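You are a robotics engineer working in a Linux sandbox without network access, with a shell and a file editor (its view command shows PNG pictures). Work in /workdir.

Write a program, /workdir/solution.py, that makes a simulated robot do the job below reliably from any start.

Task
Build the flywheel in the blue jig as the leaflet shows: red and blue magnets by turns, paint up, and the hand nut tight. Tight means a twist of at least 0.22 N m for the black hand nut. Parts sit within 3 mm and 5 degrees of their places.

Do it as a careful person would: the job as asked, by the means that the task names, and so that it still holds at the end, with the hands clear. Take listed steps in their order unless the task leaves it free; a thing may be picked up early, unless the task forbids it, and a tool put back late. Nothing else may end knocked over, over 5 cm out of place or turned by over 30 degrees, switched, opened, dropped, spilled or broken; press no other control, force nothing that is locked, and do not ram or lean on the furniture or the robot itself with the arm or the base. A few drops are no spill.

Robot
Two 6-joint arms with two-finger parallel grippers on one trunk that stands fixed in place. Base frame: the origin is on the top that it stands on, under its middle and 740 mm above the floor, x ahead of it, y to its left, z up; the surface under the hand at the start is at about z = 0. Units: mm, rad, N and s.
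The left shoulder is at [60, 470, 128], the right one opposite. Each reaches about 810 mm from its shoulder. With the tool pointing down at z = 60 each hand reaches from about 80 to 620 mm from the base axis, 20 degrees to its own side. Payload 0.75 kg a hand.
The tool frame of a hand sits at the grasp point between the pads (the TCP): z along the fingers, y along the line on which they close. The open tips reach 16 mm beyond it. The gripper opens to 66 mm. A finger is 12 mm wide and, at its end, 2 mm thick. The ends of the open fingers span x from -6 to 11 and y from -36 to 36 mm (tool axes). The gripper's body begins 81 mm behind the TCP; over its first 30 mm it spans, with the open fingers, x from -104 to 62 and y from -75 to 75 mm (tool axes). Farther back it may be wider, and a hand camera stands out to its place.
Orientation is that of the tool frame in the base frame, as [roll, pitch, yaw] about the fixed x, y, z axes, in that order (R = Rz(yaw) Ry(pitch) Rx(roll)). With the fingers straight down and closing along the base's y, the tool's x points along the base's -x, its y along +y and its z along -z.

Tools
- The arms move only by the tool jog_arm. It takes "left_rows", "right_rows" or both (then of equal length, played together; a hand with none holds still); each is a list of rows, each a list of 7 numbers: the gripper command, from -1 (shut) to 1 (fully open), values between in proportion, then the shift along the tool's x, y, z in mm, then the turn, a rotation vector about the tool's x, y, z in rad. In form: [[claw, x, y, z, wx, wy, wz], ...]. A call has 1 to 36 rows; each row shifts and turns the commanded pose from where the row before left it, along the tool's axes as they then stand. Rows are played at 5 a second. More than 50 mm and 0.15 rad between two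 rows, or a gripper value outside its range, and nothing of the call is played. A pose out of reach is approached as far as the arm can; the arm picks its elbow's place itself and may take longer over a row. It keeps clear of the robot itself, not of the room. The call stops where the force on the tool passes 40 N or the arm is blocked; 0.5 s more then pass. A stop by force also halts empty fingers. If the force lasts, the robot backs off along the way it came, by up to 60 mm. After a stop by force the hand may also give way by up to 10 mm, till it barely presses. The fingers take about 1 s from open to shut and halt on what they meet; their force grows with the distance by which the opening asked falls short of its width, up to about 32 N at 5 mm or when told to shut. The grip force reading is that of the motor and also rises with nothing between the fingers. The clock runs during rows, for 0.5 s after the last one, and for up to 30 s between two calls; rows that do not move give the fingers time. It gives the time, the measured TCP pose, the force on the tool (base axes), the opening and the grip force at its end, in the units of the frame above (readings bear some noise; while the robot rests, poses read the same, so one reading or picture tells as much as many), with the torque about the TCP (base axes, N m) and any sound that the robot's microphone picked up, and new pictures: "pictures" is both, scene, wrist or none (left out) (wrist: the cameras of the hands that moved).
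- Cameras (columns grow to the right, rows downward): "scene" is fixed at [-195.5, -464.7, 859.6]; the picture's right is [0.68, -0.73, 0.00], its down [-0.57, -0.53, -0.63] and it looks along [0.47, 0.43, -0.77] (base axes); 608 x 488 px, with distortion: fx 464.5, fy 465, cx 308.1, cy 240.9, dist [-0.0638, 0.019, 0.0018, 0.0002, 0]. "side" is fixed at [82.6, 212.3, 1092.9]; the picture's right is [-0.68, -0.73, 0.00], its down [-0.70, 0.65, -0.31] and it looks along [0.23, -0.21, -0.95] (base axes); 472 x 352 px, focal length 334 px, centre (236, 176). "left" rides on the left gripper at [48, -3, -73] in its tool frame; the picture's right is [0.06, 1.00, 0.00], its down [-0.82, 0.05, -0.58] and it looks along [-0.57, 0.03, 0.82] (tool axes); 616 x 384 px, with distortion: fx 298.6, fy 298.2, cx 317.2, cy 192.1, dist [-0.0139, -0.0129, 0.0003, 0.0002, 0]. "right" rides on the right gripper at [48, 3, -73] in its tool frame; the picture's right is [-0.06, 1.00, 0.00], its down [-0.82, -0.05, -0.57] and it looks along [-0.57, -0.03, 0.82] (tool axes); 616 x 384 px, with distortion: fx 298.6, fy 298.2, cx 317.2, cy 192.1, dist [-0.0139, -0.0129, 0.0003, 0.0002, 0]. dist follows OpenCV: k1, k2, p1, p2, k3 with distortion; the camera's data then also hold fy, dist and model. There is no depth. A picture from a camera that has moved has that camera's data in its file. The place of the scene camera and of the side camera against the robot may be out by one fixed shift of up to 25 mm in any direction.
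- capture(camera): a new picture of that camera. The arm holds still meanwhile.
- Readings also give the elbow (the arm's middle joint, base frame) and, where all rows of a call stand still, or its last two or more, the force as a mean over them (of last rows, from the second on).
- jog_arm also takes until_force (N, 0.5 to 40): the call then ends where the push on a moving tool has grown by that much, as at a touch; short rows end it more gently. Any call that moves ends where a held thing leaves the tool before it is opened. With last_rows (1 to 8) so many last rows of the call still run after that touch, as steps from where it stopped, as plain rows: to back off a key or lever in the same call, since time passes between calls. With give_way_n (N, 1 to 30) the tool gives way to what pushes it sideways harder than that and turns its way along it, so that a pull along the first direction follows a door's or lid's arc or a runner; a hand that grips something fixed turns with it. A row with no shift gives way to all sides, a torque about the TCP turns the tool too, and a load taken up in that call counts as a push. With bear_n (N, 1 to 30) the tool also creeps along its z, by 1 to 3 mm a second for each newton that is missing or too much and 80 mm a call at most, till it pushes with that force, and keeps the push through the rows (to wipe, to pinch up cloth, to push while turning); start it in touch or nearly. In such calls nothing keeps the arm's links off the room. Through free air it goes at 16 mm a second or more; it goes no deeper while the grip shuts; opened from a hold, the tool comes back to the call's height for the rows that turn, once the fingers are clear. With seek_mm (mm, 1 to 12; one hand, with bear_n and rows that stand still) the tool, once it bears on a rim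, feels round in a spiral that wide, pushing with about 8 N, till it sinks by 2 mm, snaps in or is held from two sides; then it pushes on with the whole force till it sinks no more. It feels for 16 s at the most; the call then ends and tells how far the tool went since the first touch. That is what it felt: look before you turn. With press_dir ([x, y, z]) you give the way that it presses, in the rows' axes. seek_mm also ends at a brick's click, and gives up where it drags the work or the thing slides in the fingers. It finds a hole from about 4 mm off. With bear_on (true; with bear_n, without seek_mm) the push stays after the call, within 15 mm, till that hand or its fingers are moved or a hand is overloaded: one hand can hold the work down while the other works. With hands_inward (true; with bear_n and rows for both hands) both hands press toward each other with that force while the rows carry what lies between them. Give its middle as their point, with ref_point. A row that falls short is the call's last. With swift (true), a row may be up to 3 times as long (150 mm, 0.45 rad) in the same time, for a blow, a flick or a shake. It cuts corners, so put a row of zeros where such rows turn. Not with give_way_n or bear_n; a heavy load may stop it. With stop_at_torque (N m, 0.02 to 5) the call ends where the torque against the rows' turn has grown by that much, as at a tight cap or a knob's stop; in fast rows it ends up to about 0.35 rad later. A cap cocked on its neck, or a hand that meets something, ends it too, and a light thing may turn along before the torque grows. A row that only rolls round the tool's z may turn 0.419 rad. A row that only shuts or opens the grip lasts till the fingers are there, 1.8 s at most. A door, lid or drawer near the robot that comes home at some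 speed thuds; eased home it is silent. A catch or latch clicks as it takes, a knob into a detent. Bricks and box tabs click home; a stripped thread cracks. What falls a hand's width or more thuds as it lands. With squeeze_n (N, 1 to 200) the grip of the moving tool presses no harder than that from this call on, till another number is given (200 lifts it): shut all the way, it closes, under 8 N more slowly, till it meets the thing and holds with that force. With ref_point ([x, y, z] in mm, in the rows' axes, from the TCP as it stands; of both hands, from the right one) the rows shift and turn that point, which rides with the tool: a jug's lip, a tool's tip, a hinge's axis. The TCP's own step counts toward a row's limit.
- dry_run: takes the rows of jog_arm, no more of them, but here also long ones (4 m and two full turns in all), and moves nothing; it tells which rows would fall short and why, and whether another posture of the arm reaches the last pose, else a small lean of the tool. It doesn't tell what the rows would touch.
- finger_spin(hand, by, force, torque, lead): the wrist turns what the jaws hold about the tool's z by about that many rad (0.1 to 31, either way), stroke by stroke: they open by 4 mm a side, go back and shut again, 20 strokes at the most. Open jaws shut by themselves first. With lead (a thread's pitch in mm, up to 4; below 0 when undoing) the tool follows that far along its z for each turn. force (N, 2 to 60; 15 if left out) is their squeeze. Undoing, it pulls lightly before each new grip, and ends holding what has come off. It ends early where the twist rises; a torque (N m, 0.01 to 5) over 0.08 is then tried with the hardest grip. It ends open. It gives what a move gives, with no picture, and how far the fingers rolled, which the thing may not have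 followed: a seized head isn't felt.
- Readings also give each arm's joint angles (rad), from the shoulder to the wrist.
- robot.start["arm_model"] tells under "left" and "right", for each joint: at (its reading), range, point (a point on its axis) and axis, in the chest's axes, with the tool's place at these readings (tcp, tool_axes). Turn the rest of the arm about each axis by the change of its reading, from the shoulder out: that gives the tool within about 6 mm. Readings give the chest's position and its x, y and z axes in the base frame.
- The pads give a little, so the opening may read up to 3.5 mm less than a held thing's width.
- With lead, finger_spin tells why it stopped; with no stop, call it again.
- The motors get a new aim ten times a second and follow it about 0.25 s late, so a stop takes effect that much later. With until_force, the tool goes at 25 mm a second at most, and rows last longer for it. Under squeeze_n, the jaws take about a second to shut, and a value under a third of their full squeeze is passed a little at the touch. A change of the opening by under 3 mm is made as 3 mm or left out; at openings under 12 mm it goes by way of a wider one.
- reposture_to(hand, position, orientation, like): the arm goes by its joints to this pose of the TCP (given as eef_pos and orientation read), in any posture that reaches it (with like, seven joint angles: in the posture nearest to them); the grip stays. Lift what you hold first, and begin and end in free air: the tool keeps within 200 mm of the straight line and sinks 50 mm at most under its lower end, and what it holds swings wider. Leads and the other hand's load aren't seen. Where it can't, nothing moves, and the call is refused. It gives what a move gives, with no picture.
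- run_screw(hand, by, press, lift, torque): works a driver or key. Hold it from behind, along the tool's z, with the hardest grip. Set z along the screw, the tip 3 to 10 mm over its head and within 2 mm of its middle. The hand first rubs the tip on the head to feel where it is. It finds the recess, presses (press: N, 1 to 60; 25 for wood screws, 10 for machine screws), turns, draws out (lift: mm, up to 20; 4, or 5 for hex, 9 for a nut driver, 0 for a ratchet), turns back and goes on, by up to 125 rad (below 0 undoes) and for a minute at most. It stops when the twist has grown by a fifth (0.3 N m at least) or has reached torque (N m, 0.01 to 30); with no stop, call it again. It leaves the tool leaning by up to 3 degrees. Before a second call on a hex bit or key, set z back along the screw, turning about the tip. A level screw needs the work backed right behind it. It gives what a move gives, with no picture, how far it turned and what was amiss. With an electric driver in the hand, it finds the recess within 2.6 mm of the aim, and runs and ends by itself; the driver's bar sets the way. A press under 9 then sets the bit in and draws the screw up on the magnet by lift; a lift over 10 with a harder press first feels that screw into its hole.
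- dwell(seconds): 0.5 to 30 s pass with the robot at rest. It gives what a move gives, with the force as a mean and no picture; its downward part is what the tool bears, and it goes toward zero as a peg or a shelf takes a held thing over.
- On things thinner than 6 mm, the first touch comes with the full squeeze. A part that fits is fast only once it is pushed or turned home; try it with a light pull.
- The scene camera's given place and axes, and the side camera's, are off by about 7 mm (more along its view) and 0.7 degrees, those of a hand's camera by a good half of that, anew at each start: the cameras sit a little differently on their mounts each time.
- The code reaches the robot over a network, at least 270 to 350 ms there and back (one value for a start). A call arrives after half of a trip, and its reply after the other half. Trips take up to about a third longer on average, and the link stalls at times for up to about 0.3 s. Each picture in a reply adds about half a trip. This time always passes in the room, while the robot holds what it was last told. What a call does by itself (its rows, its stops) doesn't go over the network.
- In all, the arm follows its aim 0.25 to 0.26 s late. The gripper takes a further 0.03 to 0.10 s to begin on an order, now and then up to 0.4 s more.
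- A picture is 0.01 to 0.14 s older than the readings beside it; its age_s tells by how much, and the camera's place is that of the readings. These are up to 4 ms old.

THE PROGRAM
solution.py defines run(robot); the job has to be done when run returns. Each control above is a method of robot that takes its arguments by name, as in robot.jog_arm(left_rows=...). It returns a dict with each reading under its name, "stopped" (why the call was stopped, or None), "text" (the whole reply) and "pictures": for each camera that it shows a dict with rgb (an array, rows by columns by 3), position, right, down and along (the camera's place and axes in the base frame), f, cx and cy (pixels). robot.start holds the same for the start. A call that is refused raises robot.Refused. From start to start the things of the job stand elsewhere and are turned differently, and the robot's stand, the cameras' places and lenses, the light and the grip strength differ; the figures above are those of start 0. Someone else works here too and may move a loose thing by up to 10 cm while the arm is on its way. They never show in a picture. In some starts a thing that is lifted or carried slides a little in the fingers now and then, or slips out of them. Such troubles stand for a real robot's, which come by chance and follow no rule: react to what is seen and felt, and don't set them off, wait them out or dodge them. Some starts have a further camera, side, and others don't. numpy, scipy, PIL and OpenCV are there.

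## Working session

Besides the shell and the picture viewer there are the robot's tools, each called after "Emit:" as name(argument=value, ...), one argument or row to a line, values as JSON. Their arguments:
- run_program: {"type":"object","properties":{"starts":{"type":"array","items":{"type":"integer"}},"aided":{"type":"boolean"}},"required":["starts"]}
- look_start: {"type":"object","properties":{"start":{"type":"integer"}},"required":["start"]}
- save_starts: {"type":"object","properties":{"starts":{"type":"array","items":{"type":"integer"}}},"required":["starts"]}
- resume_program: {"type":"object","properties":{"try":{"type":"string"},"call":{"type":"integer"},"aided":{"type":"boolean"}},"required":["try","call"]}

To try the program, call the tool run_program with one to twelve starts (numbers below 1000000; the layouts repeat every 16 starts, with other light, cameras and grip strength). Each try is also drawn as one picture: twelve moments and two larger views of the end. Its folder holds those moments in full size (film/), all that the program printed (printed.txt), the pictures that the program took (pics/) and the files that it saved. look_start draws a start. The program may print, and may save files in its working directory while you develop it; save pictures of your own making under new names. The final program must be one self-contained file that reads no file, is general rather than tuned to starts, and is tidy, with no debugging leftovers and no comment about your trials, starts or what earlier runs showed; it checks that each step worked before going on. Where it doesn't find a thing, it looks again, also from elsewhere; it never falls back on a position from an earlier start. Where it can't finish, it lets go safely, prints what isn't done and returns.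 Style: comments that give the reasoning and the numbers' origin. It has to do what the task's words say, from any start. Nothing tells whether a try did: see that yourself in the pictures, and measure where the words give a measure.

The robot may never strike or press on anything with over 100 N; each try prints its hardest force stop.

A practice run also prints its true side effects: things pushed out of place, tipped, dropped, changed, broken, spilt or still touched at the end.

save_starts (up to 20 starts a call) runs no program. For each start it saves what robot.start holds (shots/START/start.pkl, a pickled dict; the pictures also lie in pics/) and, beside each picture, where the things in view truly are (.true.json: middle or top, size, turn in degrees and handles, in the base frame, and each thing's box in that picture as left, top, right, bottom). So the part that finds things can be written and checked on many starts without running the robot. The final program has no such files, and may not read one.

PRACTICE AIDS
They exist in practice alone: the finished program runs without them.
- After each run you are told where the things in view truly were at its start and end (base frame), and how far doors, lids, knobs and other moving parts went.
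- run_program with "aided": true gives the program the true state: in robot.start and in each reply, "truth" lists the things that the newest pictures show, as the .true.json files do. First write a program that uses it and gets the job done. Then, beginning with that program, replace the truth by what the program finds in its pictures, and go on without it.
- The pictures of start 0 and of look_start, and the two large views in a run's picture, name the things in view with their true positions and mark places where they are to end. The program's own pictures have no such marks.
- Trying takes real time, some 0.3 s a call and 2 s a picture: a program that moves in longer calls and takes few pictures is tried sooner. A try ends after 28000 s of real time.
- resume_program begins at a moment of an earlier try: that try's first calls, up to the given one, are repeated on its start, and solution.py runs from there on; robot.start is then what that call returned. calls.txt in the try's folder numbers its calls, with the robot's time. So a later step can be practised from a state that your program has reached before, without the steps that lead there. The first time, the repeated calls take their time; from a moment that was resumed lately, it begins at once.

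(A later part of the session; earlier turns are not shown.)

```bash
cd /workdir; cat src/e_arms.py
```

```text
# -------------------------------------------------------------------- arms

class Trouble(Exception):
    """Something didn't work out, and may be tried again."""
    def __init__(self, text):  #DEV
        super().__init__(text)  #DEV
        log("trouble:", text)  #DEV


class Defeat(Exception):
    """There is nothing left to try."""


def read_pose(reply, hand):
    pose = shift(*reply[hand + "_eef_pos"])
    pose[:3, :3] = Rotation.from_euler("xyz", reply[hand + "_orientation"]).as_matrix()
    return pose


class Arm:
    """One arm's readings and commands.

    Each joint is a spring with friction. It sags under the weight on it, and it trails its command by a
    play against the way that it moves, so the commands lead by both. Rows are steps from a commanded pose
    that the robot doesn't tell; a Kalman filter keeps track of it by where the moves end."""

    # Fitted to several hundred moves with and without a load; in rad, or in rad per N m.
    PLAY, PLAY_RATE, DROOP, GIVE, SCATTER = 1e-3 * np.array([
        [2.4, 2.5, 0, 2.5, 4.5, 2.6],  # half the play ...
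        [0, 1.4, 1.6, 0, 0, 0],  # ... and how it grows with the torque
        [0, 2.4, 1.8, 0, 0, 0],  # sag under the arm's own weight, which the robot mostly makes up for
        [17, 4.3, 4, 25, 18, 80],  # sag under a load
        [.8, 1.5, 2.5, .8, 1.8, 1.2]])  # what is left unexplained after a slow move
    SMALLEST = 5e-4  # a joint that is this near its goal (rad) is better left alone
    # A row's limits are 50 mm and 0.15 rad, or 0.419 rad where it only rolls.
    ROW_SHIFT, ROW_TURN, ROW_ROLL = 48, .145, .4

    def __init__(self, hand, reply):
        self.hand, self.asked, self.load = hand, FULL_OPENING, []
        self.read(reply)
        self.start_anew()

    def read(self, reply):
        self.q = solve_joints(self.hand, read_pose(reply, self.hand))
        self.opening, self.twist = reply[self.hand + "_grip_width"], reply[self.hand + "_moment"][2]

    def yielding(self, q):
        """Each joint's sag and half its play."""
        own, load = weight_torques(self.hand, q), weight_torques(self.hand, q, self.load)
        return self.DROOP * own + self.GIVE * load, self.PLAY + self.PLAY_RATE * abs(own + load)

    def start_anew(self):
        """At the start and after a stop, all that is known is that each joint rests within its play."""
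        sag, play = self.yielding(self.q)
        J = jacobian(self.hand, self.q) * (play + 2e-3)
        self.sent, self.doubt = forward(self.hand, self.q - sag), J @ J.T

    def timed(self, path, pace):
        """The path's joints row by row, at up to `pace` mm a row. The arm slows for corners, which it
        would else cut, and comes to rest gently so that it doesn't run on."""
        poses = forward(self.hand, path)
        steps = difference(poses[:-1], poses[1:])
        # Turns of the tool and of the arm's heavy joints count as lengths, too.
        lengths = np.max([norm(steps[:, :3]), 340 * norm(steps[:, 3:]), 250 * abs(np.diff(path, axis=0))[:, :3].max(1)], 0)
        way, moving = np.r_[0, np.cumsum(lengths)], norm(steps[:, :3]) > .05
        directions = unit(steps[moving, :3])
        corners = way[:-1][moving][1:][(directions[1:] * directions[:-1]).sum(1) < .7]
        along = np.linspace(0, way[-1] + 1e-6, 200)
        squares = [25 + 30 * along, 4 + 10 * along[::-1], *(64 + 30 * abs(along - corner) for corner in corners)]
        times = np.cumsum(along[1] / np.minimum(np.sqrt(np.min(squares, 0)), pace))
        at = np.interp(np.linspace(times[0], times[-1], int(times[-1]) + 2), times, along)
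        return np.array([np.interp(at, way, joint) for joint in path.T]).T

    def steps(self, path, pace):
        """The rows' shifts and turns that take the joints' readings along the path. The first row only takes
        up the play. A joint that needn't move is held in the middle of its play, where it exerts no force."""
        targets = self.timed(np.vstack([self.q, path]), pace)
        away = abs(targets - self.q) > self.SMALLEST
        targets = np.where(away.any(0), targets, self.q)
        self.before, self.way = self.q, np.sign(targets - self.q)[away.argmax(0), range(6)]
        commands = [solve_joints(self.hand, self.sent)]
        for before, target, sag, play in zip([self.q, *targets], targets, *self.yielding(targets)):
            self.way = np.clip(self.way + (target - before) / self.SMALLEST, -1, 1)
            command = target - sag + self.way * play
            command[2] = max(command[2], ELBOW_OFFSET + .05)
            step = difference(*forward(self.hand, np.array([commands[-1], command])))
            pieces = int(1.05 * max(norm(step[:3]) / self.ROW_SHIFT, norm(step[3:]) / self.ROW_TURN)) + 1
            commands += list(np.linspace(commands[-1], command, pieces + 1)[1:])
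        poses = np.vstack([[self.sent], forward(self.hand, np.array(commands[1:]))])
        self.goal = targets[-1]  #DEV
        # A turn that the command is out by becomes a shift over the way, and the model errs anew in a new posture.
        lever, J = np.eye(6), jacobian(self.hand, targets[-1]) * self.SCATTER
        lever[:3, 3:] = np.cross(poses[-1, :3, 3] - poses[0, :3, 3], np.eye(3))
        self.doubt = lever @ self.doubt @ lever.T + J @ J.T * min(.1 + 2 * abs(targets - self.q).max(), 1)
        self.sent = poses[-1]
        return difference(np.eye(4), inverse(poses[:-1]) @ poses[1:])

    def learn(self, pace):
        """Takes in where a move ended that touched nothing. Only a joint at the end of its play tells
        anything, and after a fast move it may have run on."""
        moved = self.q - self.before
        way = np.where(self.way == 0, np.sign(moved) * (abs(moved) > 2 * self.SMALLEST), self.way)
        sag, play = self.yielding(self.q)
        scatter = self.SCATTER * (1 + pace / 40) + .03 * (1 - abs(way))
        H = np.linalg.inv(jacobian(self.hand, self.q))
        gain = self.doubt @ H.T @ np.linalg.inv(H @ self.doubt @ H.T + np.diag(scatter ** 2))
        self.sent = nudged(self.sent, gain @ (self.q - sag + way * play - solve_joints(self.hand, self.sent)))
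        self.doubt = self.doubt - gain @ H @ self.doubt


class View:
    """A hand camera's picture with the readings that go with it."""

    def __init__(self, calibration, arm, data):
        self.calibration, self.hand, self.q, self.opening = calibration, arm.hand, arm.q, arm.opening
        self.data, self.picture = data, Picture(data)
        self.mount = calibration.mount(self.hand)
        for corners in finger_hulls(self.opening):
            self.picture.cover(apply(inverse(self.mount), corners))
        self.update()

    def update(self):
        """Places the camera by the calibration as it now stands."""
        self.tool = self.calibration.tool(self.hand, self.q)
        self.picture.pose = self.tool @ self.calibration.mount(self.hand)
        return self

    def sighting(self, members, screens=()):
        return Sighting(self.picture, self.picture.pose, members, screens)

    def in_hand(self, shape, screens):
        screens = [(finger_shape(self.opening), np.eye(4))] + [(s, inverse(self.tool) @ pose) for s, pose in screens]
        return Sighting(self.picture, self.mount, shape, screens, held=True)

    def share(self, shape, pose):
        """How much of the shape's edges would lie in the free part of the picture."""
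        return self.picture.sees(apply(pose, shape.edges[:, :3])).mean()

    def doubt(self, point, name=None):
        """How far off the calibration may put a thing seen at this point."""
        return self.calibration.doubt(self.hand, self.q, apply(inverse(self.picture.pose), point), name)


class Rig:
    """The robot, moved in true poses."""

    def __init__(self, robot):
        self.robot, start = robot, robot.start
        self.arms = {hand: Arm(hand, start) for hand in SIDE}
        self.calibration = Calibration({hand: inverse(read_pose(start, hand)) @ Picture(start["pictures"][hand]).pose
                                        for hand in SIDE})
        self.view = None

    def place_camera(self, hand, data):
        """Finds where the camera sits from the open fingers in its picture; it is most off along its view."""
        mount = self.calibration.nominal[hand]
        sighting = Sighting(Picture(data), mount, finger_shape(self.arms[hand].opening), held=True)
        found = sighting.search([shift(*mount[:3, 2] * k) for k in range(-24, 25, 2)], 14, keep=3)
        fit = max((sighting.refine(pose, spread(6, 6, .5, .5), np.eye(4), COARSE[2:]) for _, pose in found),
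                  key=lambda f: f.support)
        if fit.support > .8:
            self.calibration.add_fingers(hand, sighting, fit)
            self.calibration.solve(3)
        return fit.support > .8

    def tool(self, hand):
        return self.calibration.tool(hand, self.arms[hand].q)

    def take_in(self, hand, reply):
        for arm in self.arms.values():
            arm.read(reply)
        if hand in (reply.get("pictures") or {}):
            if self.view:
                self.view.picture.forget()
            self.view = View(self.calibration, self.arms[hand], reply["pictures"][hand])

    def send(self, hand, steps, look=False, **stops):
        """Plays these steps with the grip as last asked for. Returns whether one of the given stops ended them."""
        arm = self.arms[hand]
        rows = np.c_[np.full(len(steps), np.clip(2 * arm.asked / FULL_OPENING - 1, -1, 1)), steps].tolist()
        for first in range(0, len(rows), 36):
            shown = {"pictures": "wrist"} if look and first + 36 >= len(rows) else {}
            try:
                reply = self.robot.jog_arm(**{hand + "_rows": rows[first:first + 36]}, **shown, **stops)
            except self.robot.Refused as refusal:
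                arm.start_anew()
                raise Trouble(f"a move was refused: {refusal}") from None
            self.take_in(hand, reply)
            if reply["stopped"]:
                arm.start_anew()
                if stops and "torque" in reply["stopped"]:
                    return True
                raise Trouble(f"the arm stopped: {reply['stopped']}")
        return False

    def follow(self, hand, path, pace, opening=None, look=False, touching=False):
        """Moves along a path of joint readings. `touching`: the hand or its load may meet something."""
        arm = self.arms[hand]
        arm.asked = arm.asked if opening is None else opening
        # The arm follows 0.25 s late and a picture is up to 0.14 s old, so give both a row to come to rest.
        rows = np.vstack([arm.steps(path, pace), np.zeros((int(look), 6))])
        self.send(hand, rows, look)
        log("    move", len(rows), "miss", pose_text(difference(forward(hand, arm.goal), forward(hand, arm.q))), "dq", ((arm.q - arm.goal) * 1e3).round(1), "way", arm.way.round(1), "w", arm.opening, level=2)  #DEV
        if not touching:
            arm.learn(pace)

    def straight(self, hand, poses, pace, **options):
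        """Moves the tool in straight lines through these poses."""
        poses = [self.tool(hand), *np.reshape(poses, (-1, 4, 4))]
        tools = [nudged(a, difference(a, b) * k / 6) for a, b in zip(poses, poses[1:]) for k in range(1, 7)]
        path = self.calibration.joints(hand, np.array(tools))
        if joint_margin(path[-1]) < -.05 or abs(np.diff(path, axis=0)).max() > 1:
            raise Trouble("a pose is out of reach")
        self.follow(hand, path, pace, **options)

    def roll(self, hand, angle, lead=0., pace=1., look=False, **stops):
        """Turns the last joint alone, at that share of its full pace, and follows a thread of that lead (mm a turn)."""
        arm, count = self.arms[hand], int(abs(angle) / (pace * Arm.ROW_ROLL)) + 1
        step = np.array([0, 0, lead / (2 * np.pi), 0, 0, 1]) * angle
        arm.sent = arm.sent @ shift(z=step[2]) @ rot(2, angle)
        return self.send(hand, np.vstack([np.tile(step / count, (count, 1)), np.zeros(6)]), look, **stops)

    def grip(self, hand, opening, look=False):
        """Moves the fingers alone and returns the opening that they come to."""
        self.arms[hand].asked = opening
        self.send(hand, np.zeros((1, 6)), look)
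        return self.arms[hand].opening

    def look(self, hand):
        self.grip(hand, self.arms[hand].asked, look=True)
        return self.view
```

```bash
cd /workdir; cat src/c_vision.py; cat dev/hooks.py; cat build.py
```

```text
# ------------------------------------------------------------------ vision

DIRECTIONS = 8
# Hue (degrees: middle, half width), least saturation, and brightness (least, most) relative to the table.
COLOURS = {"red": (0, 11, .5, .15, 9), "orange": (22, 11, .6, .2, 9), "brass": (47, 14, .35, .2, 9),
           "green": (140, 30, .3, .12, 9), "blue": (218, 22, .27, .14, 9),
           "cream": (58, 25, .1, .6, 1.5), "black": (0, 360, -1, -1, .33), "grey": (0, 360, -1, .08, .72)}
# How far (px) from the model an edge is looked for, round by round.
FINE, COARSE = (2.5, 2, 1.5, 1.2, 1, .8, .8), (6, 5, 4, 3, 2.5, 2, 1.5, 1.2, 1, .8, .8)


def sample(image, uv):
    """The image's values at pixel positions of any shape, interpolated; 0 outside it."""
    flat = uv.reshape(-1, 2).astype(np.float32)
    rows = np.vstack([flat, np.zeros((256 - len(flat) % 256, 2), np.float32)]).reshape(-1, 256, 2)
    values = cv2.remap(image, rows, None, cv2.INTER_LINEAR).reshape(rows.shape[0] * 256, -1)
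    return values[:len(flat)].reshape(uv.shape[:-1] + image.shape[2:])


def step_up(value, at, width):
    return np.clip((value - at) / width + .5, 0, 1)


class Picture:
    """One picture with its lens, and what is worked out from it. `pose` is the camera's, and
    `free` marks the pixels that the fingers don't cover."""

    def __init__(self, data):
        self.rgb = data["rgb"]
        self.focal = np.array([data["f"], data.get("fy", data["f"])], float)
        self.centre = np.array([data["cx"], data["cy"]], float)
        self.lens = np.array(data.get("dist", np.zeros(5)), float)
        self.pose = shift(*data["position"])
        self.pose[:3, :3] = Rotation.from_matrix(np.array([data["right"], data["down"], data["along"]]).T).as_matrix()
        self.free = np.ones(self.rgb.shape[:2], np.uint8)
        self.maps = {}

    def forget(self):
        """Drops what is quickly worked out again, to save memory."""
        self.maps = {}
        for name in ("gradients", "hsv"):
            self.__dict__.pop(name, None)

    def pixels(self, points):
        """Where points given in the camera's frame show."""
        x = points[..., :2] / np.maximum(points[..., 2:], 1)
        r2, k = np.minimum((x * x).sum(-1, keepdims=True), 2.5), self.lens
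        x = x * (1 + k[0] * r2 + k[1] * r2 * r2) + 2 * x[..., :1] * x[..., 1:] * k[[2, 3]] + (r2 + 2 * x * x) * k[[3, 2]]
        return x * self.focal + self.centre

    def project(self, points):
        return self.pixels(apply(inverse(self.pose), points))

    def rays(self, uv):
        """Lines of sight in the camera's frame, scaled to depth 1."""
        x = ((np.asarray(uv, float) - self.centre) / self.focal).reshape(-1, 1, 2)
        x = cv2.undistortPoints(x, np.eye(3), self.lens).reshape(np.shape(uv))
        return np.concatenate([x, np.ones(x.shape[:-1] + (1,))], -1)

    def ground(self, uv, z):
        """Where the lines of sight through these pixels meet the height z."""
        rays = self.rays(uv) @ self.pose[:3, :3].T
        return self.pose[:3, 3] + rays * (z - self.pose[2, 3]) / np.minimum(rays[..., 2:], -1e-3)

    def inside(self, uv, border=3):
        return ((uv > border) & (uv < np.array(self.rgb.shape[1::-1]) - 1 - border)).all(-1)

    def sees(self, points):
        uv = self.project(points)
        return self.inside(uv) & (sample(self.free, uv) > 0)

    def cover(self, corners, mask=None, grow=2):
        """Clears the mask (by default `free`) over the convex body with these corners, given in the camera's frame."""
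        corners = corners[corners[:, 2] > 8]
        if len(corners) > 2:
            hull = cv2.convexHull(np.clip(self.pixels(corners), -5e3, 5e3).round().astype(np.int32))
            cv2.fillConvexPoly(self.free if mask is None else mask, hull, 0)
            cv2.polylines(self.free if mask is None else mask, [hull], True, 0, 2 * grow + 1)

    @cached_property
    def gradients(self):
        """Colour gradients (x, y) at a fine and a coarse scale. Shadows and stains are as steep
        at both, true edges only at the fine one."""
        image = self.rgb.astype(np.float32)
        blurred = [cv2.GaussianBlur(image, (0, 0), sigma) for sigma in (.6, 2.5)]
        return [[cv2.Sobel(b, -1, dx, 1 - dx, scale=1 / 8) for dx in (1, 0)] for b in blurred]

    @cached_property
    def faintest(self):
        """The gradient that counts as half an edge: a little over the grain of this camera."""
        grain = np.median(abs(self.gradients[0][0][::4, ::4] - self.gradients[1][0][::4, ::4]))
        return max(.7, 2.2 * grain)

    @cached_property
    def edge_maps(self):
        """For each direction of the normal, how surely (0 to 255) a sharp edge runs within a pixel."""
        strengths = []
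        x, y = np.meshgrid(np.arange(-3., 4), np.arange(-3., 4))
        mean = np.full((1, 3), 1 / 3)
        for a in np.arange(DIRECTIONS) * np.pi / DIRECTIONS:
            c, s = np.cos(a), np.sin(a)
            along = np.exp(-(x * c + y * s) ** 2 / .4 - (y * c - x * s) ** 2 / 4).astype(np.float32)
            fine, coarse = (cv2.addWeighted(gx, c, gy, s, 0) for gx, gy in self.gradients)
            fine = cv2.filter2D(fine, -1, along / along.sum())
            strengths.append([cv2.sqrt(cv2.transform(g * g, mean)) for g in (fine, coarse)])
        strongest = np.max([fine for fine, _ in strengths], 0) + 1e-3
        maps = []
        for fine, coarse in strengths:
            sharp = np.maximum(fine - coarse, 0) ** 2
            aligned = np.square(np.square(np.square(fine / strongest)))
            sure = 255 * aligned * sharp / (sharp + self.faintest ** 2)
            maps.append(cv2.GaussianBlur(cv2.dilate(sure, np.ones((3, 3))) * .6 + sure * .4, (0, 0), .6).astype(np.uint8))
        return np.array(maps)

    @cached_property
    def hsv(self):
        """Hue, saturation and brightness, with the table (the common pale colour) taken as white."""
        some = self.rgb[::6, ::6][self.free[::6, ::6] > 0].astype(np.float32)
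        level = some.max(1)
        pale = some[(some.min(1) > .7 * level) & (level >= np.median(level))]
        white = np.median(pale, 0) if len(pale) > 30 else np.full(3, 170)
        return cv2.cvtColor(cv2.blur(self.rgb, (3, 3)).astype(np.float32) / white.astype(np.float32), cv2.COLOR_RGB2HSV)

    def colour(self, name):
        """How surely (0 to 255) each pixel has that colour."""
        if name not in self.maps:
            middle, half, least, darkest, brightest = COLOURS[name]
            hue, saturation, value = cv2.split(self.hsv)
            sure = (step_up(-abs(wrapped(hue - middle, 360)), -half, 8) * step_up(saturation, least, .15)
                    * step_up(value, darkest, .08) * step_up(-value, -brightest, .15))
            if least < 0:  # the neutral tones; the colour of very dark pixels is mostly grain
                sure *= step_up(-saturation * value, -.13, .08)
            self.maps[name] = (255 * sure).astype(np.uint8)
        return self.maps[name]


class Sighting:
    """A rigid group of shapes in one picture.

    `camera` is the camera's pose in the frame in which poses are given (the table's, or the tool's
    for a held part). `members` are (shape, pose in the group) and `screens` (shape, pose) are things
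    that may hide them. For a held part the fingers are among the screens, as some of it is in front."""

    def __init__(self, picture, camera, members, screens=(), held=False):
        self.picture, self.to_camera, self.eye = picture, inverse(camera), camera[:3, 3]
        self.members = [(members, np.eye(4))] if isinstance(members, Shape) else members
        self.screens, self.held = screens, held
        self.middle = apply(self.members[0][1], self.members[0][0].middle)
        self.radius = self.members[0][0].radius

    def unhidden(self, pose, points):
        """Which of these points of the group show."""
        world = apply(pose, points)
        shown = np.ones(len(points), bool)
        for shape, place in [(s, pose @ p) for s, p in self.members] + list(self.screens):
            back = inverse(place)
            shown &= ~shape.hides(apply(back, world), apply(back, self.eye))
        return shown

    def edges(self, pose):
        eye = apply(inverse(pose), self.eye)
        edges = np.vstack([carried(p, s.outline(apply(inverse(p), eye))) for s, p in self.members])
        end_on = abs((unit(eye - edges[:, :3]) * edges[:, 3:]).sum(1)) > .97
        return edges[self.unhidden(pose, edges[:, :3]) & ~end_on]

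    def spots(self, pose):
        found = []
        for shape, place in self.members:
            for colour, points in shape.spots.items():
                points = apply(place, points)
                found.append((colour, points[self.unhidden(pose, points)]))
        return found

    def drawn(self, pose, edges):
        """Pixel positions and normals of edges."""
        M = self.to_camera @ pose
        uv = self.picture.pixels(apply(M, edges[:, :3]))
        along = unit(self.picture.pixels(apply(M, edges[:, :3] + .1 * edges[:, 3:])) - uv)
        return uv, along[:, ::-1] * (-1, 1)

    def usable(self, uv):
        return self.picture.inside(uv) & (self.held | (sample(self.picture.free, uv) > 0))

    def slide(self, pose, reach):
        """Slides the group's image by up to `reach` mm. Returns the best likeness (0 to 1) and the pose for it."""
        picture, M = self.picture, self.to_camera @ pose
        middle = apply(M, self.middle)
        r = int(np.clip(reach * picture.focal[0] / max(middle[2], 30), 1, 90))
        stride = 1 + r // 24
        uv, normals = self.drawn(pose, self.edges(pose))
        bins = np.round(np.arctan2(normals[:, 1], normals[:, 0]) * DIRECTIONS / np.pi).astype(int) % DIRECTIONS
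        edge_terms = [(picture.edge_maps[k], uv[bins == k]) for k in range(DIRECTIONS)]
        colour_terms = [(picture.colour(c), picture.pixels(apply(M, p))) for c, p in self.spots(pose)]
        likeness = self.mean_of(edge_terms, r, stride)
        if colour_terms:
            likeness = likeness * (.25 + .75 * self.mean_of(colour_terms, r, stride))
        row, column = np.unravel_index(likeness.argmax(), likeness.shape)
        ray = picture.rays(picture.pixels(middle) + stride * np.array([column, row]) - r)
        # A held part keeps its distance from the camera, a resting one its height.
        level = UP if self.held else self.to_camera[:3, 2]
        move = ray * (middle @ level) / (ray @ level + 1e-9) - middle
        return likeness.max(), shift(*self.to_camera[:3, :3].T @ move) @ pose

    def mean_of(self, terms, r, stride):
        """For each shift, the mean of the maps under their points. A point that can't be seen counts
        as a little against, so that a mere corner that happens to fit doesn't win."""
        height, width = self.picture.free.shape
        steps = np.arange(-r, r + 1, stride)
        (total, seen), count = np.zeros((2, len(steps), len(steps))), 0
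        for image, uv in terms:
            count += len(uv)
            if len(uv):
                u, v = (np.clip(uv[:, i], -999, 1999).round().astype(int)[:, None] + steps for i in (0, 1))
                ok = ((v >= 2) & (v < height - 2))[:, :, None] & ((u >= 2) & (u < width - 2))[:, None, :]
                index = np.clip(v, 0, height - 1)[:, :, None] * width + np.clip(u, 0, width - 1)[:, None, :]
                if not self.held:
                    ok &= self.picture.free.take(index) > 0
                total += (image.take(index) * ok).sum(0) / 255
                seen += ok.sum(0)
        return total / (.75 * seen + .25 * count + 1)

    def search(self, poses, reach, keep=1):
        """The likeliest of the poses, each slid into place, as (likeness, pose), best first.
        The look of a thing changes as it slides, so the better ones are drawn anew and slid again."""
        found = sorted((self.slide(pose, reach) for pose in poses), key=lambda f: -f[0])
        if reach > 4:
            found = sorted((self.slide(pose, 3) for _, pose in found[:max(keep, 8)]), key=lambda f: -f[0])
        return found[:keep]

    def match(self, uv, normals, tolerance):
        """For each model point, the way along its normal to the likeliest edge, and its weight (0 to 1)."""
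        steps = np.arange(-1, 1.01, 1 / round(5 * max(tolerance, 1))) * 2.5 * max(tolerance, 1)
        at = uv[:, None] + normals[:, None] * steps[:, None]
        along = normals[:, None, ::-1] * (-1.2, 1.2)

        def slope(gradient, points):
            return sample(gradient[0], points) * normals[:, None, :1] + sample(gradient[1], points) * normals[:, None, 1:]

        fine = norm(sum(slope(self.picture.gradients[0], at + k * along) for k in (-1, 0, 1))) / 3 ** 1.5
        coarse = norm(slope(self.picture.gradients[1], at)) / 3 ** .5
        before, peak, after = fine[:, :-2], fine[:, 1:-1], fine[:, 2:]
        between = np.clip(.5 * (before - after) / np.minimum(before - 2 * peak + after, -1e-6), -1, 1)
        offsets = steps[1:-1] + between * (steps[1] - steps[0])
        sharp = np.maximum(peak - coarse[:, 1:-1], 0) ** 2
        weights = ((peak >= before) & (peak > after)) * np.exp(-.5 * (offsets / tolerance) ** 2)
        weights *= sharp / (sharp + (1.5 * self.picture.faintest) ** 2)
        best = np.arange(len(uv)), weights.argmax(1)
        return offsets[best], weights[best]

    def refine(self, pose, sigma, prior=None, tolerances=FINE):
        """Fits the edges, starting at `pose`, while `sigma` holds the group near `prior`."""
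        prior = pose if prior is None else prior
        fit, edges = Fit(pose), None
        for i, tolerance in enumerate(tolerances):
            if i % 3 == 0:
                edges = self.edges(pose)
                shown = len(edges)
                edges = edges[self.usable(self.drawn(pose, edges)[0])]
            if len(edges) < 8:
                return Fit(pose)
            uv, normals = self.drawn(pose, edges)
            offsets, weights = self.match(uv, normals, tolerance)
            points = apply(pose, edges[:, :3])
            moved = self.picture.pixels(apply(self.to_camera, points + .01 * np.eye(3)[:, None]))
            by_shift = ((moved - uv) * normals).sum(-1).T / .01
            J = np.c_[by_shift, np.cross(points - apply(pose, self.middle), by_shift)]
            # Neighbouring points share their errors, so each counts as good to no better than the tolerance.
            weighted = J.T * weights / tolerance ** 2
            information, pull = weighted @ J, weighted @ offsets
            step = np.linalg.solve(information + np.diag(sigma ** -2.),
                                   pull + difference(pose, prior, self.middle) / sigma ** 2)
            pose = nudged(pose, step, self.middle)
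            fit = Fit(pose, weights, len(edges) / shown, information, pull - information @ step)
        return fit

    def best(self, poses, reach, sigma, keep=3):
        """The fit that the picture supports best, from the likeliest of these poses."""
        fits = [self.refine(pose, sigma, tolerances=COARSE[3:]) for _, pose in self.search(poses, reach, keep)]
        fit = max(fits, key=lambda f: f.evidence)
        fit.likeness = self.slide(fit.pose, .1)[0]
        return fit


class Fit:
    """A fitted pose; the share of the edges in view that were found (`support`), and the share of the
    edges that were in view (`seen`). `information` and `pull` keep what the picture alone says."""

    def __init__(self, pose, weights=np.zeros(1), seen=0., information=None, pull=None):
        self.pose, self.support, self.seen = pose, weights.mean(), seen
        self.evidence = (weights - .3).sum()  # an edge at a wrong place finds a weight of about 0.3
        self.information, self.pull, self.likeness = information, pull, 0.

    @property
    def mark(self):
        return self.likeness * self.support
# development hooks, appended to the program by build.py
import os, sys, time, pickle, traceback
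np.set_printoptions(precision=2, suppress=True, linewidth=200)
_D = dict(t=0., n=0, out=None, snaps=[], truth={}, replay=False, calls=0)
def pose_text(p):
    p = np.asarray(p)
    if p.shape == (4, 4): return "(%.1f %.1f %.1f t%.1f h%.1f)" % (*p[:3, 3], tilt(p) / DEG, heading(p) / DEG)
    return "[%.1f %.1f %.1f|%.1f %.1f %.1f]" % (*p[:3], *p[3:] / DEG)
def log(*a, level=1):
    if _D['out']: print(("%d %.0f" % (_D['calls'], _D['t'])) + (" ~" if level > 1 else ""), *a, file=_D['out'], flush=True)
def snap(tag, sighting, pose):
    if not _D['out'] or _D.get('nosnap'): return
    pic = sighting.picture; k = 2
    im = cv2.resize(pic.rgb[..., ::-1], None, fx=k, fy=k, interpolation=cv2.INTER_CUBIC)
    if pose is not None:
        uv = sighting.drawn(pose, sighting.edges(pose))[0]; uv = (uv[sighting.usable(uv)] + .5) * k - .5
        for u in uv: cv2.circle(im, (int(round(u[0])), int(round(u[1]))), 1, (255, 0, 255), -1)
        if len(uv):
            x0, y0 = np.maximum(uv.min(0) - 50, 0).astype(int); x1, y1 = (uv.max(0) + 50).astype(int); im = im[y0:y1, x0:x1]
    os.makedirs(_D['dir'] + '/snaps', exist_ok=True)
    cv2.imwrite(_D['dir'] + '/snaps/%04d_%s.jpg' % (_D['calls'], tag.replace(' ', '_')), im[::-1, ::-1], [cv2.IMWRITE_JPEG_QUALITY, 88])
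def log_parts(job):
    for p in job.bench.loose: log("  part", p.kind.name, "%.2f" % p.likeness, pose_text(p.pose))
class _Wrap:
    def __init__(s, robot):
        s.robot, s.start, s.Refused = robot, robot.start, robot.Refused
        s.f = None if _D['replay'] else open('replies.pkl', 'wb')
        if s.f: pickle.dump(('start', {}, robot.start), s.f)
    def __getattr__(s, name):
        def call(**kw):
            r = getattr(s.robot, name)(**kw); _D['calls'] += 1; _D['t'] = r.get('time_s', _D['t'])
            if s.f: pickle.dump((name, kw, r), s.f); s.f.flush()
            for t in r.get('truth') or []:
                key = (t['name'], *t['centre'], t.get('tilt'))
                if key not in _D['truth'] and _D['calls'] > 45: log("      truth", t['name'], t['centre'], 'yaw', t.get('yaw'), 'tilt', t.get('tilt'), level=2)
                _D['truth'][key] = 1
            return r
        return call
def dev_wrap(robot):
    if not _D['replay']: _D['out'] = open('out.txt', 'w'); _D['dir'] = '.'
    _D['c0'] = time.process_time()
    return _Wrap(robot)
def dev_end(job):
    log("END cpu %.0f" % (time.process_time() - _D['c0']))
    import resource
    print("t", _D['t'], "cpu %.0f" % (time.process_time() - _D['c0']), "MB", resource.getrusage(resource.RUSAGE_SELF).ru_maxrss // 1024)
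def _state(job):
    c, b = job.rig.calibration, job.bench
    def part(p):
        d = dict(p.__dict__); d['kind'] = p.kind.name; d['hold'] = p.hold and p.kind.holds.index(p.hold); return d
    return dict(calls=_D['calls'], cal=dict(c.__dict__), arms={h: dict(a.__dict__) for h, a in job.rig.arms.items()},
                fixtures=list(b.fixtures), leaflet=b.leaflet, lists={k: [part(p) for p in v] for k, v in b.__dict__.items() if isinstance(v, list)},
                held=job.held and part(job.held), gripped=job.gripped and dict(job.gripped.__dict__),
                job={k: v for k, v in job.__dict__.items() if k not in ('robot', 'rig', 'bench', 'planner', 'held', 'gripped')})
def dev_checkpoint(job, troubled):
    if _D['t'] > DEV_LIMITS.get('time', 1e9): raise Defeat('dev: time')
    if troubled or _D['replay']: return
    os.makedirs('ck', exist_ok=True)
    try: pickle.dump(_state(job), open('ck/%04d.pkl' % _D['calls'], 'wb'))
    except Exception as e: log('no checkpoint', e)
def dev_load(job, s):
    def part(d):
        k = KINDS[d['kind']]; p = Part(k, None); p.__dict__.update(d); p.kind = k; p.hold = None if d['hold'] is None else k.holds[d['hold']]; return p
    job.rig.calibration.__dict__.update(s['cal']); _D['calls'] = s['calls']
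    for h, a in job.rig.arms.items(): a.__dict__.update(s['arms'][h])
    job.bench.fixtures = {n: {'jig': JIG, 'magnet rack': MAGNET_RACK, 'rivet rack': RIVET_RACK}[n] for n in s['fixtures']}
    job.bench.leaflet = s['leaflet']
    for k, v in s['lists'].items(): setattr(job.bench, k, [part(d) for d in v])
    job.held = s['held'] and part(s['held']); job.__dict__.update(s['job'])
    if s.get('gripped'): job.gripped = Fit(None); job.gripped.__dict__.update(s['gripped'])
def dev_resume(job):
    if 'state' in _D: s = _D['state']
    elif 'resume' in _D:
        import base64, zlib
        s = pickle.loads(zlib.decompress(base64.b64decode(_D['resume'])))
    else: return False
    dev_load(job, s); return True
def dev_trouble(trouble):
    log("TROUBLE", trouble); _D['troubles'] = _D.get('troubles', 0) + 1
    if _D['troubles'] > DEV_LIMITS.get('troubles', 12): raise Defeat("dev: too many troubles")
"""python3 build.py [final] [name=count ...] [resume=RUN:CALL]"""
import glob,sys,re
src=''.join(open(f).read() for f in sorted(glob.glob('/workdir/src/[a-z]_*.py')))
L=src.splitlines(True)
if 'final' in sys.argv:
    src=''.join(l.replace('  #FINAL','') for l in L if not l.rstrip().endswith('#DEV'))
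else:
    src=''.join(l for l in L if not l.rstrip().endswith('#FINAL'))
    opt=dict(a.split('=') for a in sys.argv[1:] if '=' in a);res=opt.pop('resume',None);extra=opt.pop('extra',None)
    lim={k.replace('_',' '):int(v) for k,v in opt.items()}
    src+='\n\nDEV_LIMITS=%r\n'%lim+open('/workdir/dev/hooks.py').read()
    if extra: src+='\n'+open('/workdir/dev/'+extra).read()
    if res:
        import base64,zlib
        run,call=res.split(':');f=glob.glob(f'/workdir/runs/{run}*/ck/{int(call):04d}.pkl')[0]
        src+='\n_D["resume"]=%r\n'%base64.b64encode(zlib.compress(open(f,'rb').read())).decode()
compile(src,'solution.py','exec')
open('/workdir/solution.py','w').write(src);print(len(src.splitlines()),'lines')
```

```bash
cd /workdir; cat dev/lg.sh dev/ck.py dev/rd.py dev/pic.py dev/sn.py dev/exs.py dev/ed.py; ls dev; ls runs | tail -20; df -h /workdir | tail -1; nproc; free -m
```

```text
#!/bin/bash
# lg.sh RUN [from_call] [to_call] [regex to drop]
awk -v a=${2:-0} -v b=${3:-99999} '$1>=a && $1<=b' /workdir/runs/$1*/out.txt | grep -v " ~    \(  *move\| *searched\| *marks\| *twist\)" | grep -v "measure\|  part \| jig 0\|TROUBLE" | grep -v "${4:-XXXX}" | cut -c1-${W:-150}
"""job_at(run, call): job from the newest checkpoint <= call, with the readings and the view of that call"""
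from core import *
from replay import records
import os
_log,_snap=log,snap
exec(open('/workdir/dev/hooks.py').read());_D['replay']=True
_R={}
def recs(run):
    if run not in _R: _R.clear();_R[run]=list(records(run))
    return _R[run]
class Fake: pass
def job_at(run,call,ck=None):
    R=recs(run);rb=Fake();rb.start=R[0][2];job=Builder(rb)
    cks=[int(os.path.basename(f)[:4]) for f in glob.glob(f'/workdir/runs/{run}/ck/*.pkl')]
    ck=ck or max([c for c in cks if c<=call] or [min(cks)])
    dev_load(job,pickle.load(open(glob.glob(f'/workdir/runs/{run}/ck/%04d.pkl'%ck)[0],'rb')))
    r=R[call][2];h=next((h for h in SIDE if h+'_rows' in R[call][1]),job.hand);job.hand=h;job.rig.take_in(h,r);job.reply=r;_D['calls']=call
    return job
def pictured(run,a=0,b=10**9): return [i for i,r in enumerate(recs(run)) if a<=i<=b and i and r[2].get('pictures')]
"""rd.py RUN a b: readings"""
import sys
from replay import *
for n,(name,kw,r) in enumerate(records(sys.argv[1])):
    if int(sys.argv[2])<=n<=int(sys.argv[3]):
        h='right' if 'right_rows' in kw else 'left'
        print(n,'%.1f'%r['time_s'],h,len(kw.get(h+'_rows',[])),'F',r[h+'_contact_force'],'M',r[h+'_moment'],'w',r[h+'_grip_width'],r[h+'_gripper_force'],r[h+'_eef_pos'],r['stopped'] or '', r.get('sound') or '', 'PIC' if r.get('pictures') else '')
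    if n>int(sys.argv[3]): break
"""pic.py RUN n1,n2,.. [cols] [scale] [x0 y0 x1 y1]: recorded hand pictures"""
from replay import *
from mont import mont
ns=[int(x) for x in sys.argv[2].split(',')];ims=[];lab=[]
for n,(name,kw,r) in enumerate(records(sys.argv[1])):
    if n in ns:
        for k,p in (r.get('pictures') or {}).items():
            im=p['rgb'][::-1,::-1,::-1]
            if len(sys.argv)>5: a=[int(x) for x in sys.argv[5:9]];im=im[a[1]:a[3],a[0]:a[2]]
            ims.append(im.copy());lab.append(f'{n} {k}')
mont(ims,'/tmp/m.png',int(sys.argv[3]) if len(sys.argv)>3 else 2,float(sys.argv[4]) if len(sys.argv)>4 else 1.3,labels=lab)
"""sn.py RUN pattern [cols] [size]: montage of snaps"""
import sys,glob,cv2,os,re
from mont import mont
fs=[f for r in sorted(glob.glob(f'/workdir/runs/{sys.argv[1]}')) for f in sorted(glob.glob(r+'/snaps/*.jpg')) if re.search(sys.argv[2],os.path.basename(f))]
cols=int(sys.argv[3]) if len(sys.argv)>3 else 4;size=int(sys.argv[4]) if len(sys.argv)>4 else 400
ims=[cv2.imread(f) for f in fs][:36]
mont([cv2.resize(i,None,fx=size/max(i.shape[:2]),fy=size/max(i.shape[:2]),interpolation=cv2.INTER_AREA) for i in ims],'/tmp/m.png',cols,1,labels=[f.split('start')[-1].split('/')[0]+':'+os.path.basename(f)[:-4] for f in fs]);print(len(fs))
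"""exs.py RUNGLOB kind: crops of the close views that examine() took of false or doubtful parts"""
import sys,glob,os,re
from ck import *
from mont import mont
ims=[];lab=[]
for run in sorted(glob.glob('/workdir/runs/'+sys.argv[1])):
    nm=os.path.basename(run);lines=open(run+'/out.txt').read().split('\n');last=None
    for i,l in enumerate(lines):
        m=re.match(r'(\d+) \d+    marks \[(.*)\]',l)
        if not m or 'fit '+sys.argv[2] not in lines[i-1]: continue
        marks=np.array(m[2].split(),float);n=int(m[1]);k=marks.argmax()
        if marks.max()<.2: continue
        f=re.search(r'\((\S+) (\S+) (\S+) t(\S+) h',lines[i-len(marks)+k]);p=np.array([float(f[j]) for j in (1,2,3)])
        job=job_at(nm,n);v=job.rig.view
        uv=v.picture.pixels(apply(inverse(v.picture.pose),p+(0,0,4)));x,y=np.clip(uv.astype(int),45,(570,338))
        ims.append(cv2.resize(v.picture.rgb[y-45:y+45,x-45:x+45][::-1,::-1,::-1],(180,180),interpolation=cv2.INTER_CUBIC));lab.append('%s:%d %.2f t%.0f'%(nm[12:] or nm[-3:],n,marks.max(),float(f[4])));lab[-1]=nm.split('start')[1]+':%d %.2f t%.0f'%(n,marks.max(),float(f[4]))
print(len(ims));mont(ims[:100],'/tmp/m.png',10,1,labels=lab[:100])
def sub(f,a,b):
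    f='/workdir/src/'+[n for n in __import__('os').listdir('/workdir/src') if n.startswith(f+'_')][0] if len(f)==1 else f
    s=open(f).read();assert s.count(a)==1,(f,a,s.count(a));open(f,'w').write(s.replace(a,b))
def between(f,a,b,new):
    f='/workdir/src/'+[n for n in __import__('os').listdir('/workdir/src') if n.startswith(f+'_')][0] if len(f)==1 else f
    s=open(f).read();assert s.count(a)==1,(f,a,s.count(a));i=s.index(a);j=s.index(b,i+len(a)) if b else len(s);open(f,'w').write(s[:i]+new+s[j:])
__pycache__
a.py
agit.py
agit2.py
bench0.pkl
bench1.pkl
bench10.pkl
bench11.pkl
bench12.pkl
bench13.pkl
bench14.pkl
bench15.pkl
bench2.pkl
bench3.pkl
bench4.pkl
bench5.pkl
bench6.pkl
bench7.pkl
bench8.pkl
bench9.pkl
cal1.py
cal2.py
ck.py
cl.py
core.py
cov.py
dbg1.py
ed.py
edgestat.py
eng.py
exp12.py
exs.py
fuzz.py
heights.py
hooks.py
kin.py
lagfit.py
lagfit2.py
lagfit3.py
lg.sh
lib0.py
lib1.py
m2.py
m3.py
m4.py
m5.py
m6.py
meas.py
mont.py
mv.py
mvstat.py
off.py
pfit.py
pic.py
plan2.py
plantest.py
pops.py
prep.py
rd.py
rel.py
replay.py
show.py
sn.py
stiff.py
sv.py
t.py
t1.py
t2.py
t3.py
t4.py
t5.py
tr.py
x_nut.py
017_start104
017_start109
017_start110
017_start111
017_start96
017_start97
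017_start98
017_start99
018_start100
018_start101
018_start102
018_start103
018_start104
018_start109
018_start110
018_start111
018_start96
018_start97
018_start98
018_start99
/dev/vda        252G  8.6G   73G  11% /
2
               total        used        free      shared  buff/cache   available
Mem:            3984         369        2051          13        1808        3614
Swap:              0           0           0
```

```bash
cd /workdir; tail -3 runs/018_start109/out.txt; grep -n "trouble" runs/018_start109/out.txt runs/018_start111/out.txt | cut -c1-200
```

```text
485 1517 ~     move 2 miss [0.0 -0.1 -0.2|-0.0 -0.0 -0.0] dq [-0.1 -0.1  0.7 -0.  -0.6 -0. ] way [ 0. -1. -1.  0.  1.  0.] w 47.2
486 1522 ~     move 20 miss [-0.5 0.1 -1.7|0.0 0.5 -0.0] dq [0.3 4.6 2.  0.1 1.8 0.4] way [-1. -1.  1. -1.  1.  1.] w 66.0
486 1522 END cpu 137
runs/018_start109/out.txt:131:50 245 trouble: the arm stopped: stopped in row 6 (right hand): the held thing left the tool; the commanded pose is now the measured one
runs/018_start109/out.txt:525:159 597 trouble: the arm stopped: stopped in row 6 (right hand): the force on the tool passed its limit at 50 N (the readings are from after the stop); the commanded pose
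runs/018_start109/out.txt:1025:278 938 trouble: the blue magnet won't go in
runs/018_start109/out.txt:1148:311 1036 trouble: the blue magnet can't be reached
runs/018_start111/out.txt:818:230 777 trouble: the arm stopped: stopped in row 1 (right hand): the force on the tool passed its limit at 40 N (the readings are from after the stop); the commanded pose
runs/018_start111/out.txt:1217:314 1010 trouble: the red magnet won't go in
runs/018_start111/out.txt:1355:347 1104 trouble: the red magnet won't go in
runs/018_start111/out.txt:1533:399 1249 trouble: the arm stopped: stopped in row 6 (right hand): the held thing left the tool; the commanded pose is now the measured one
```

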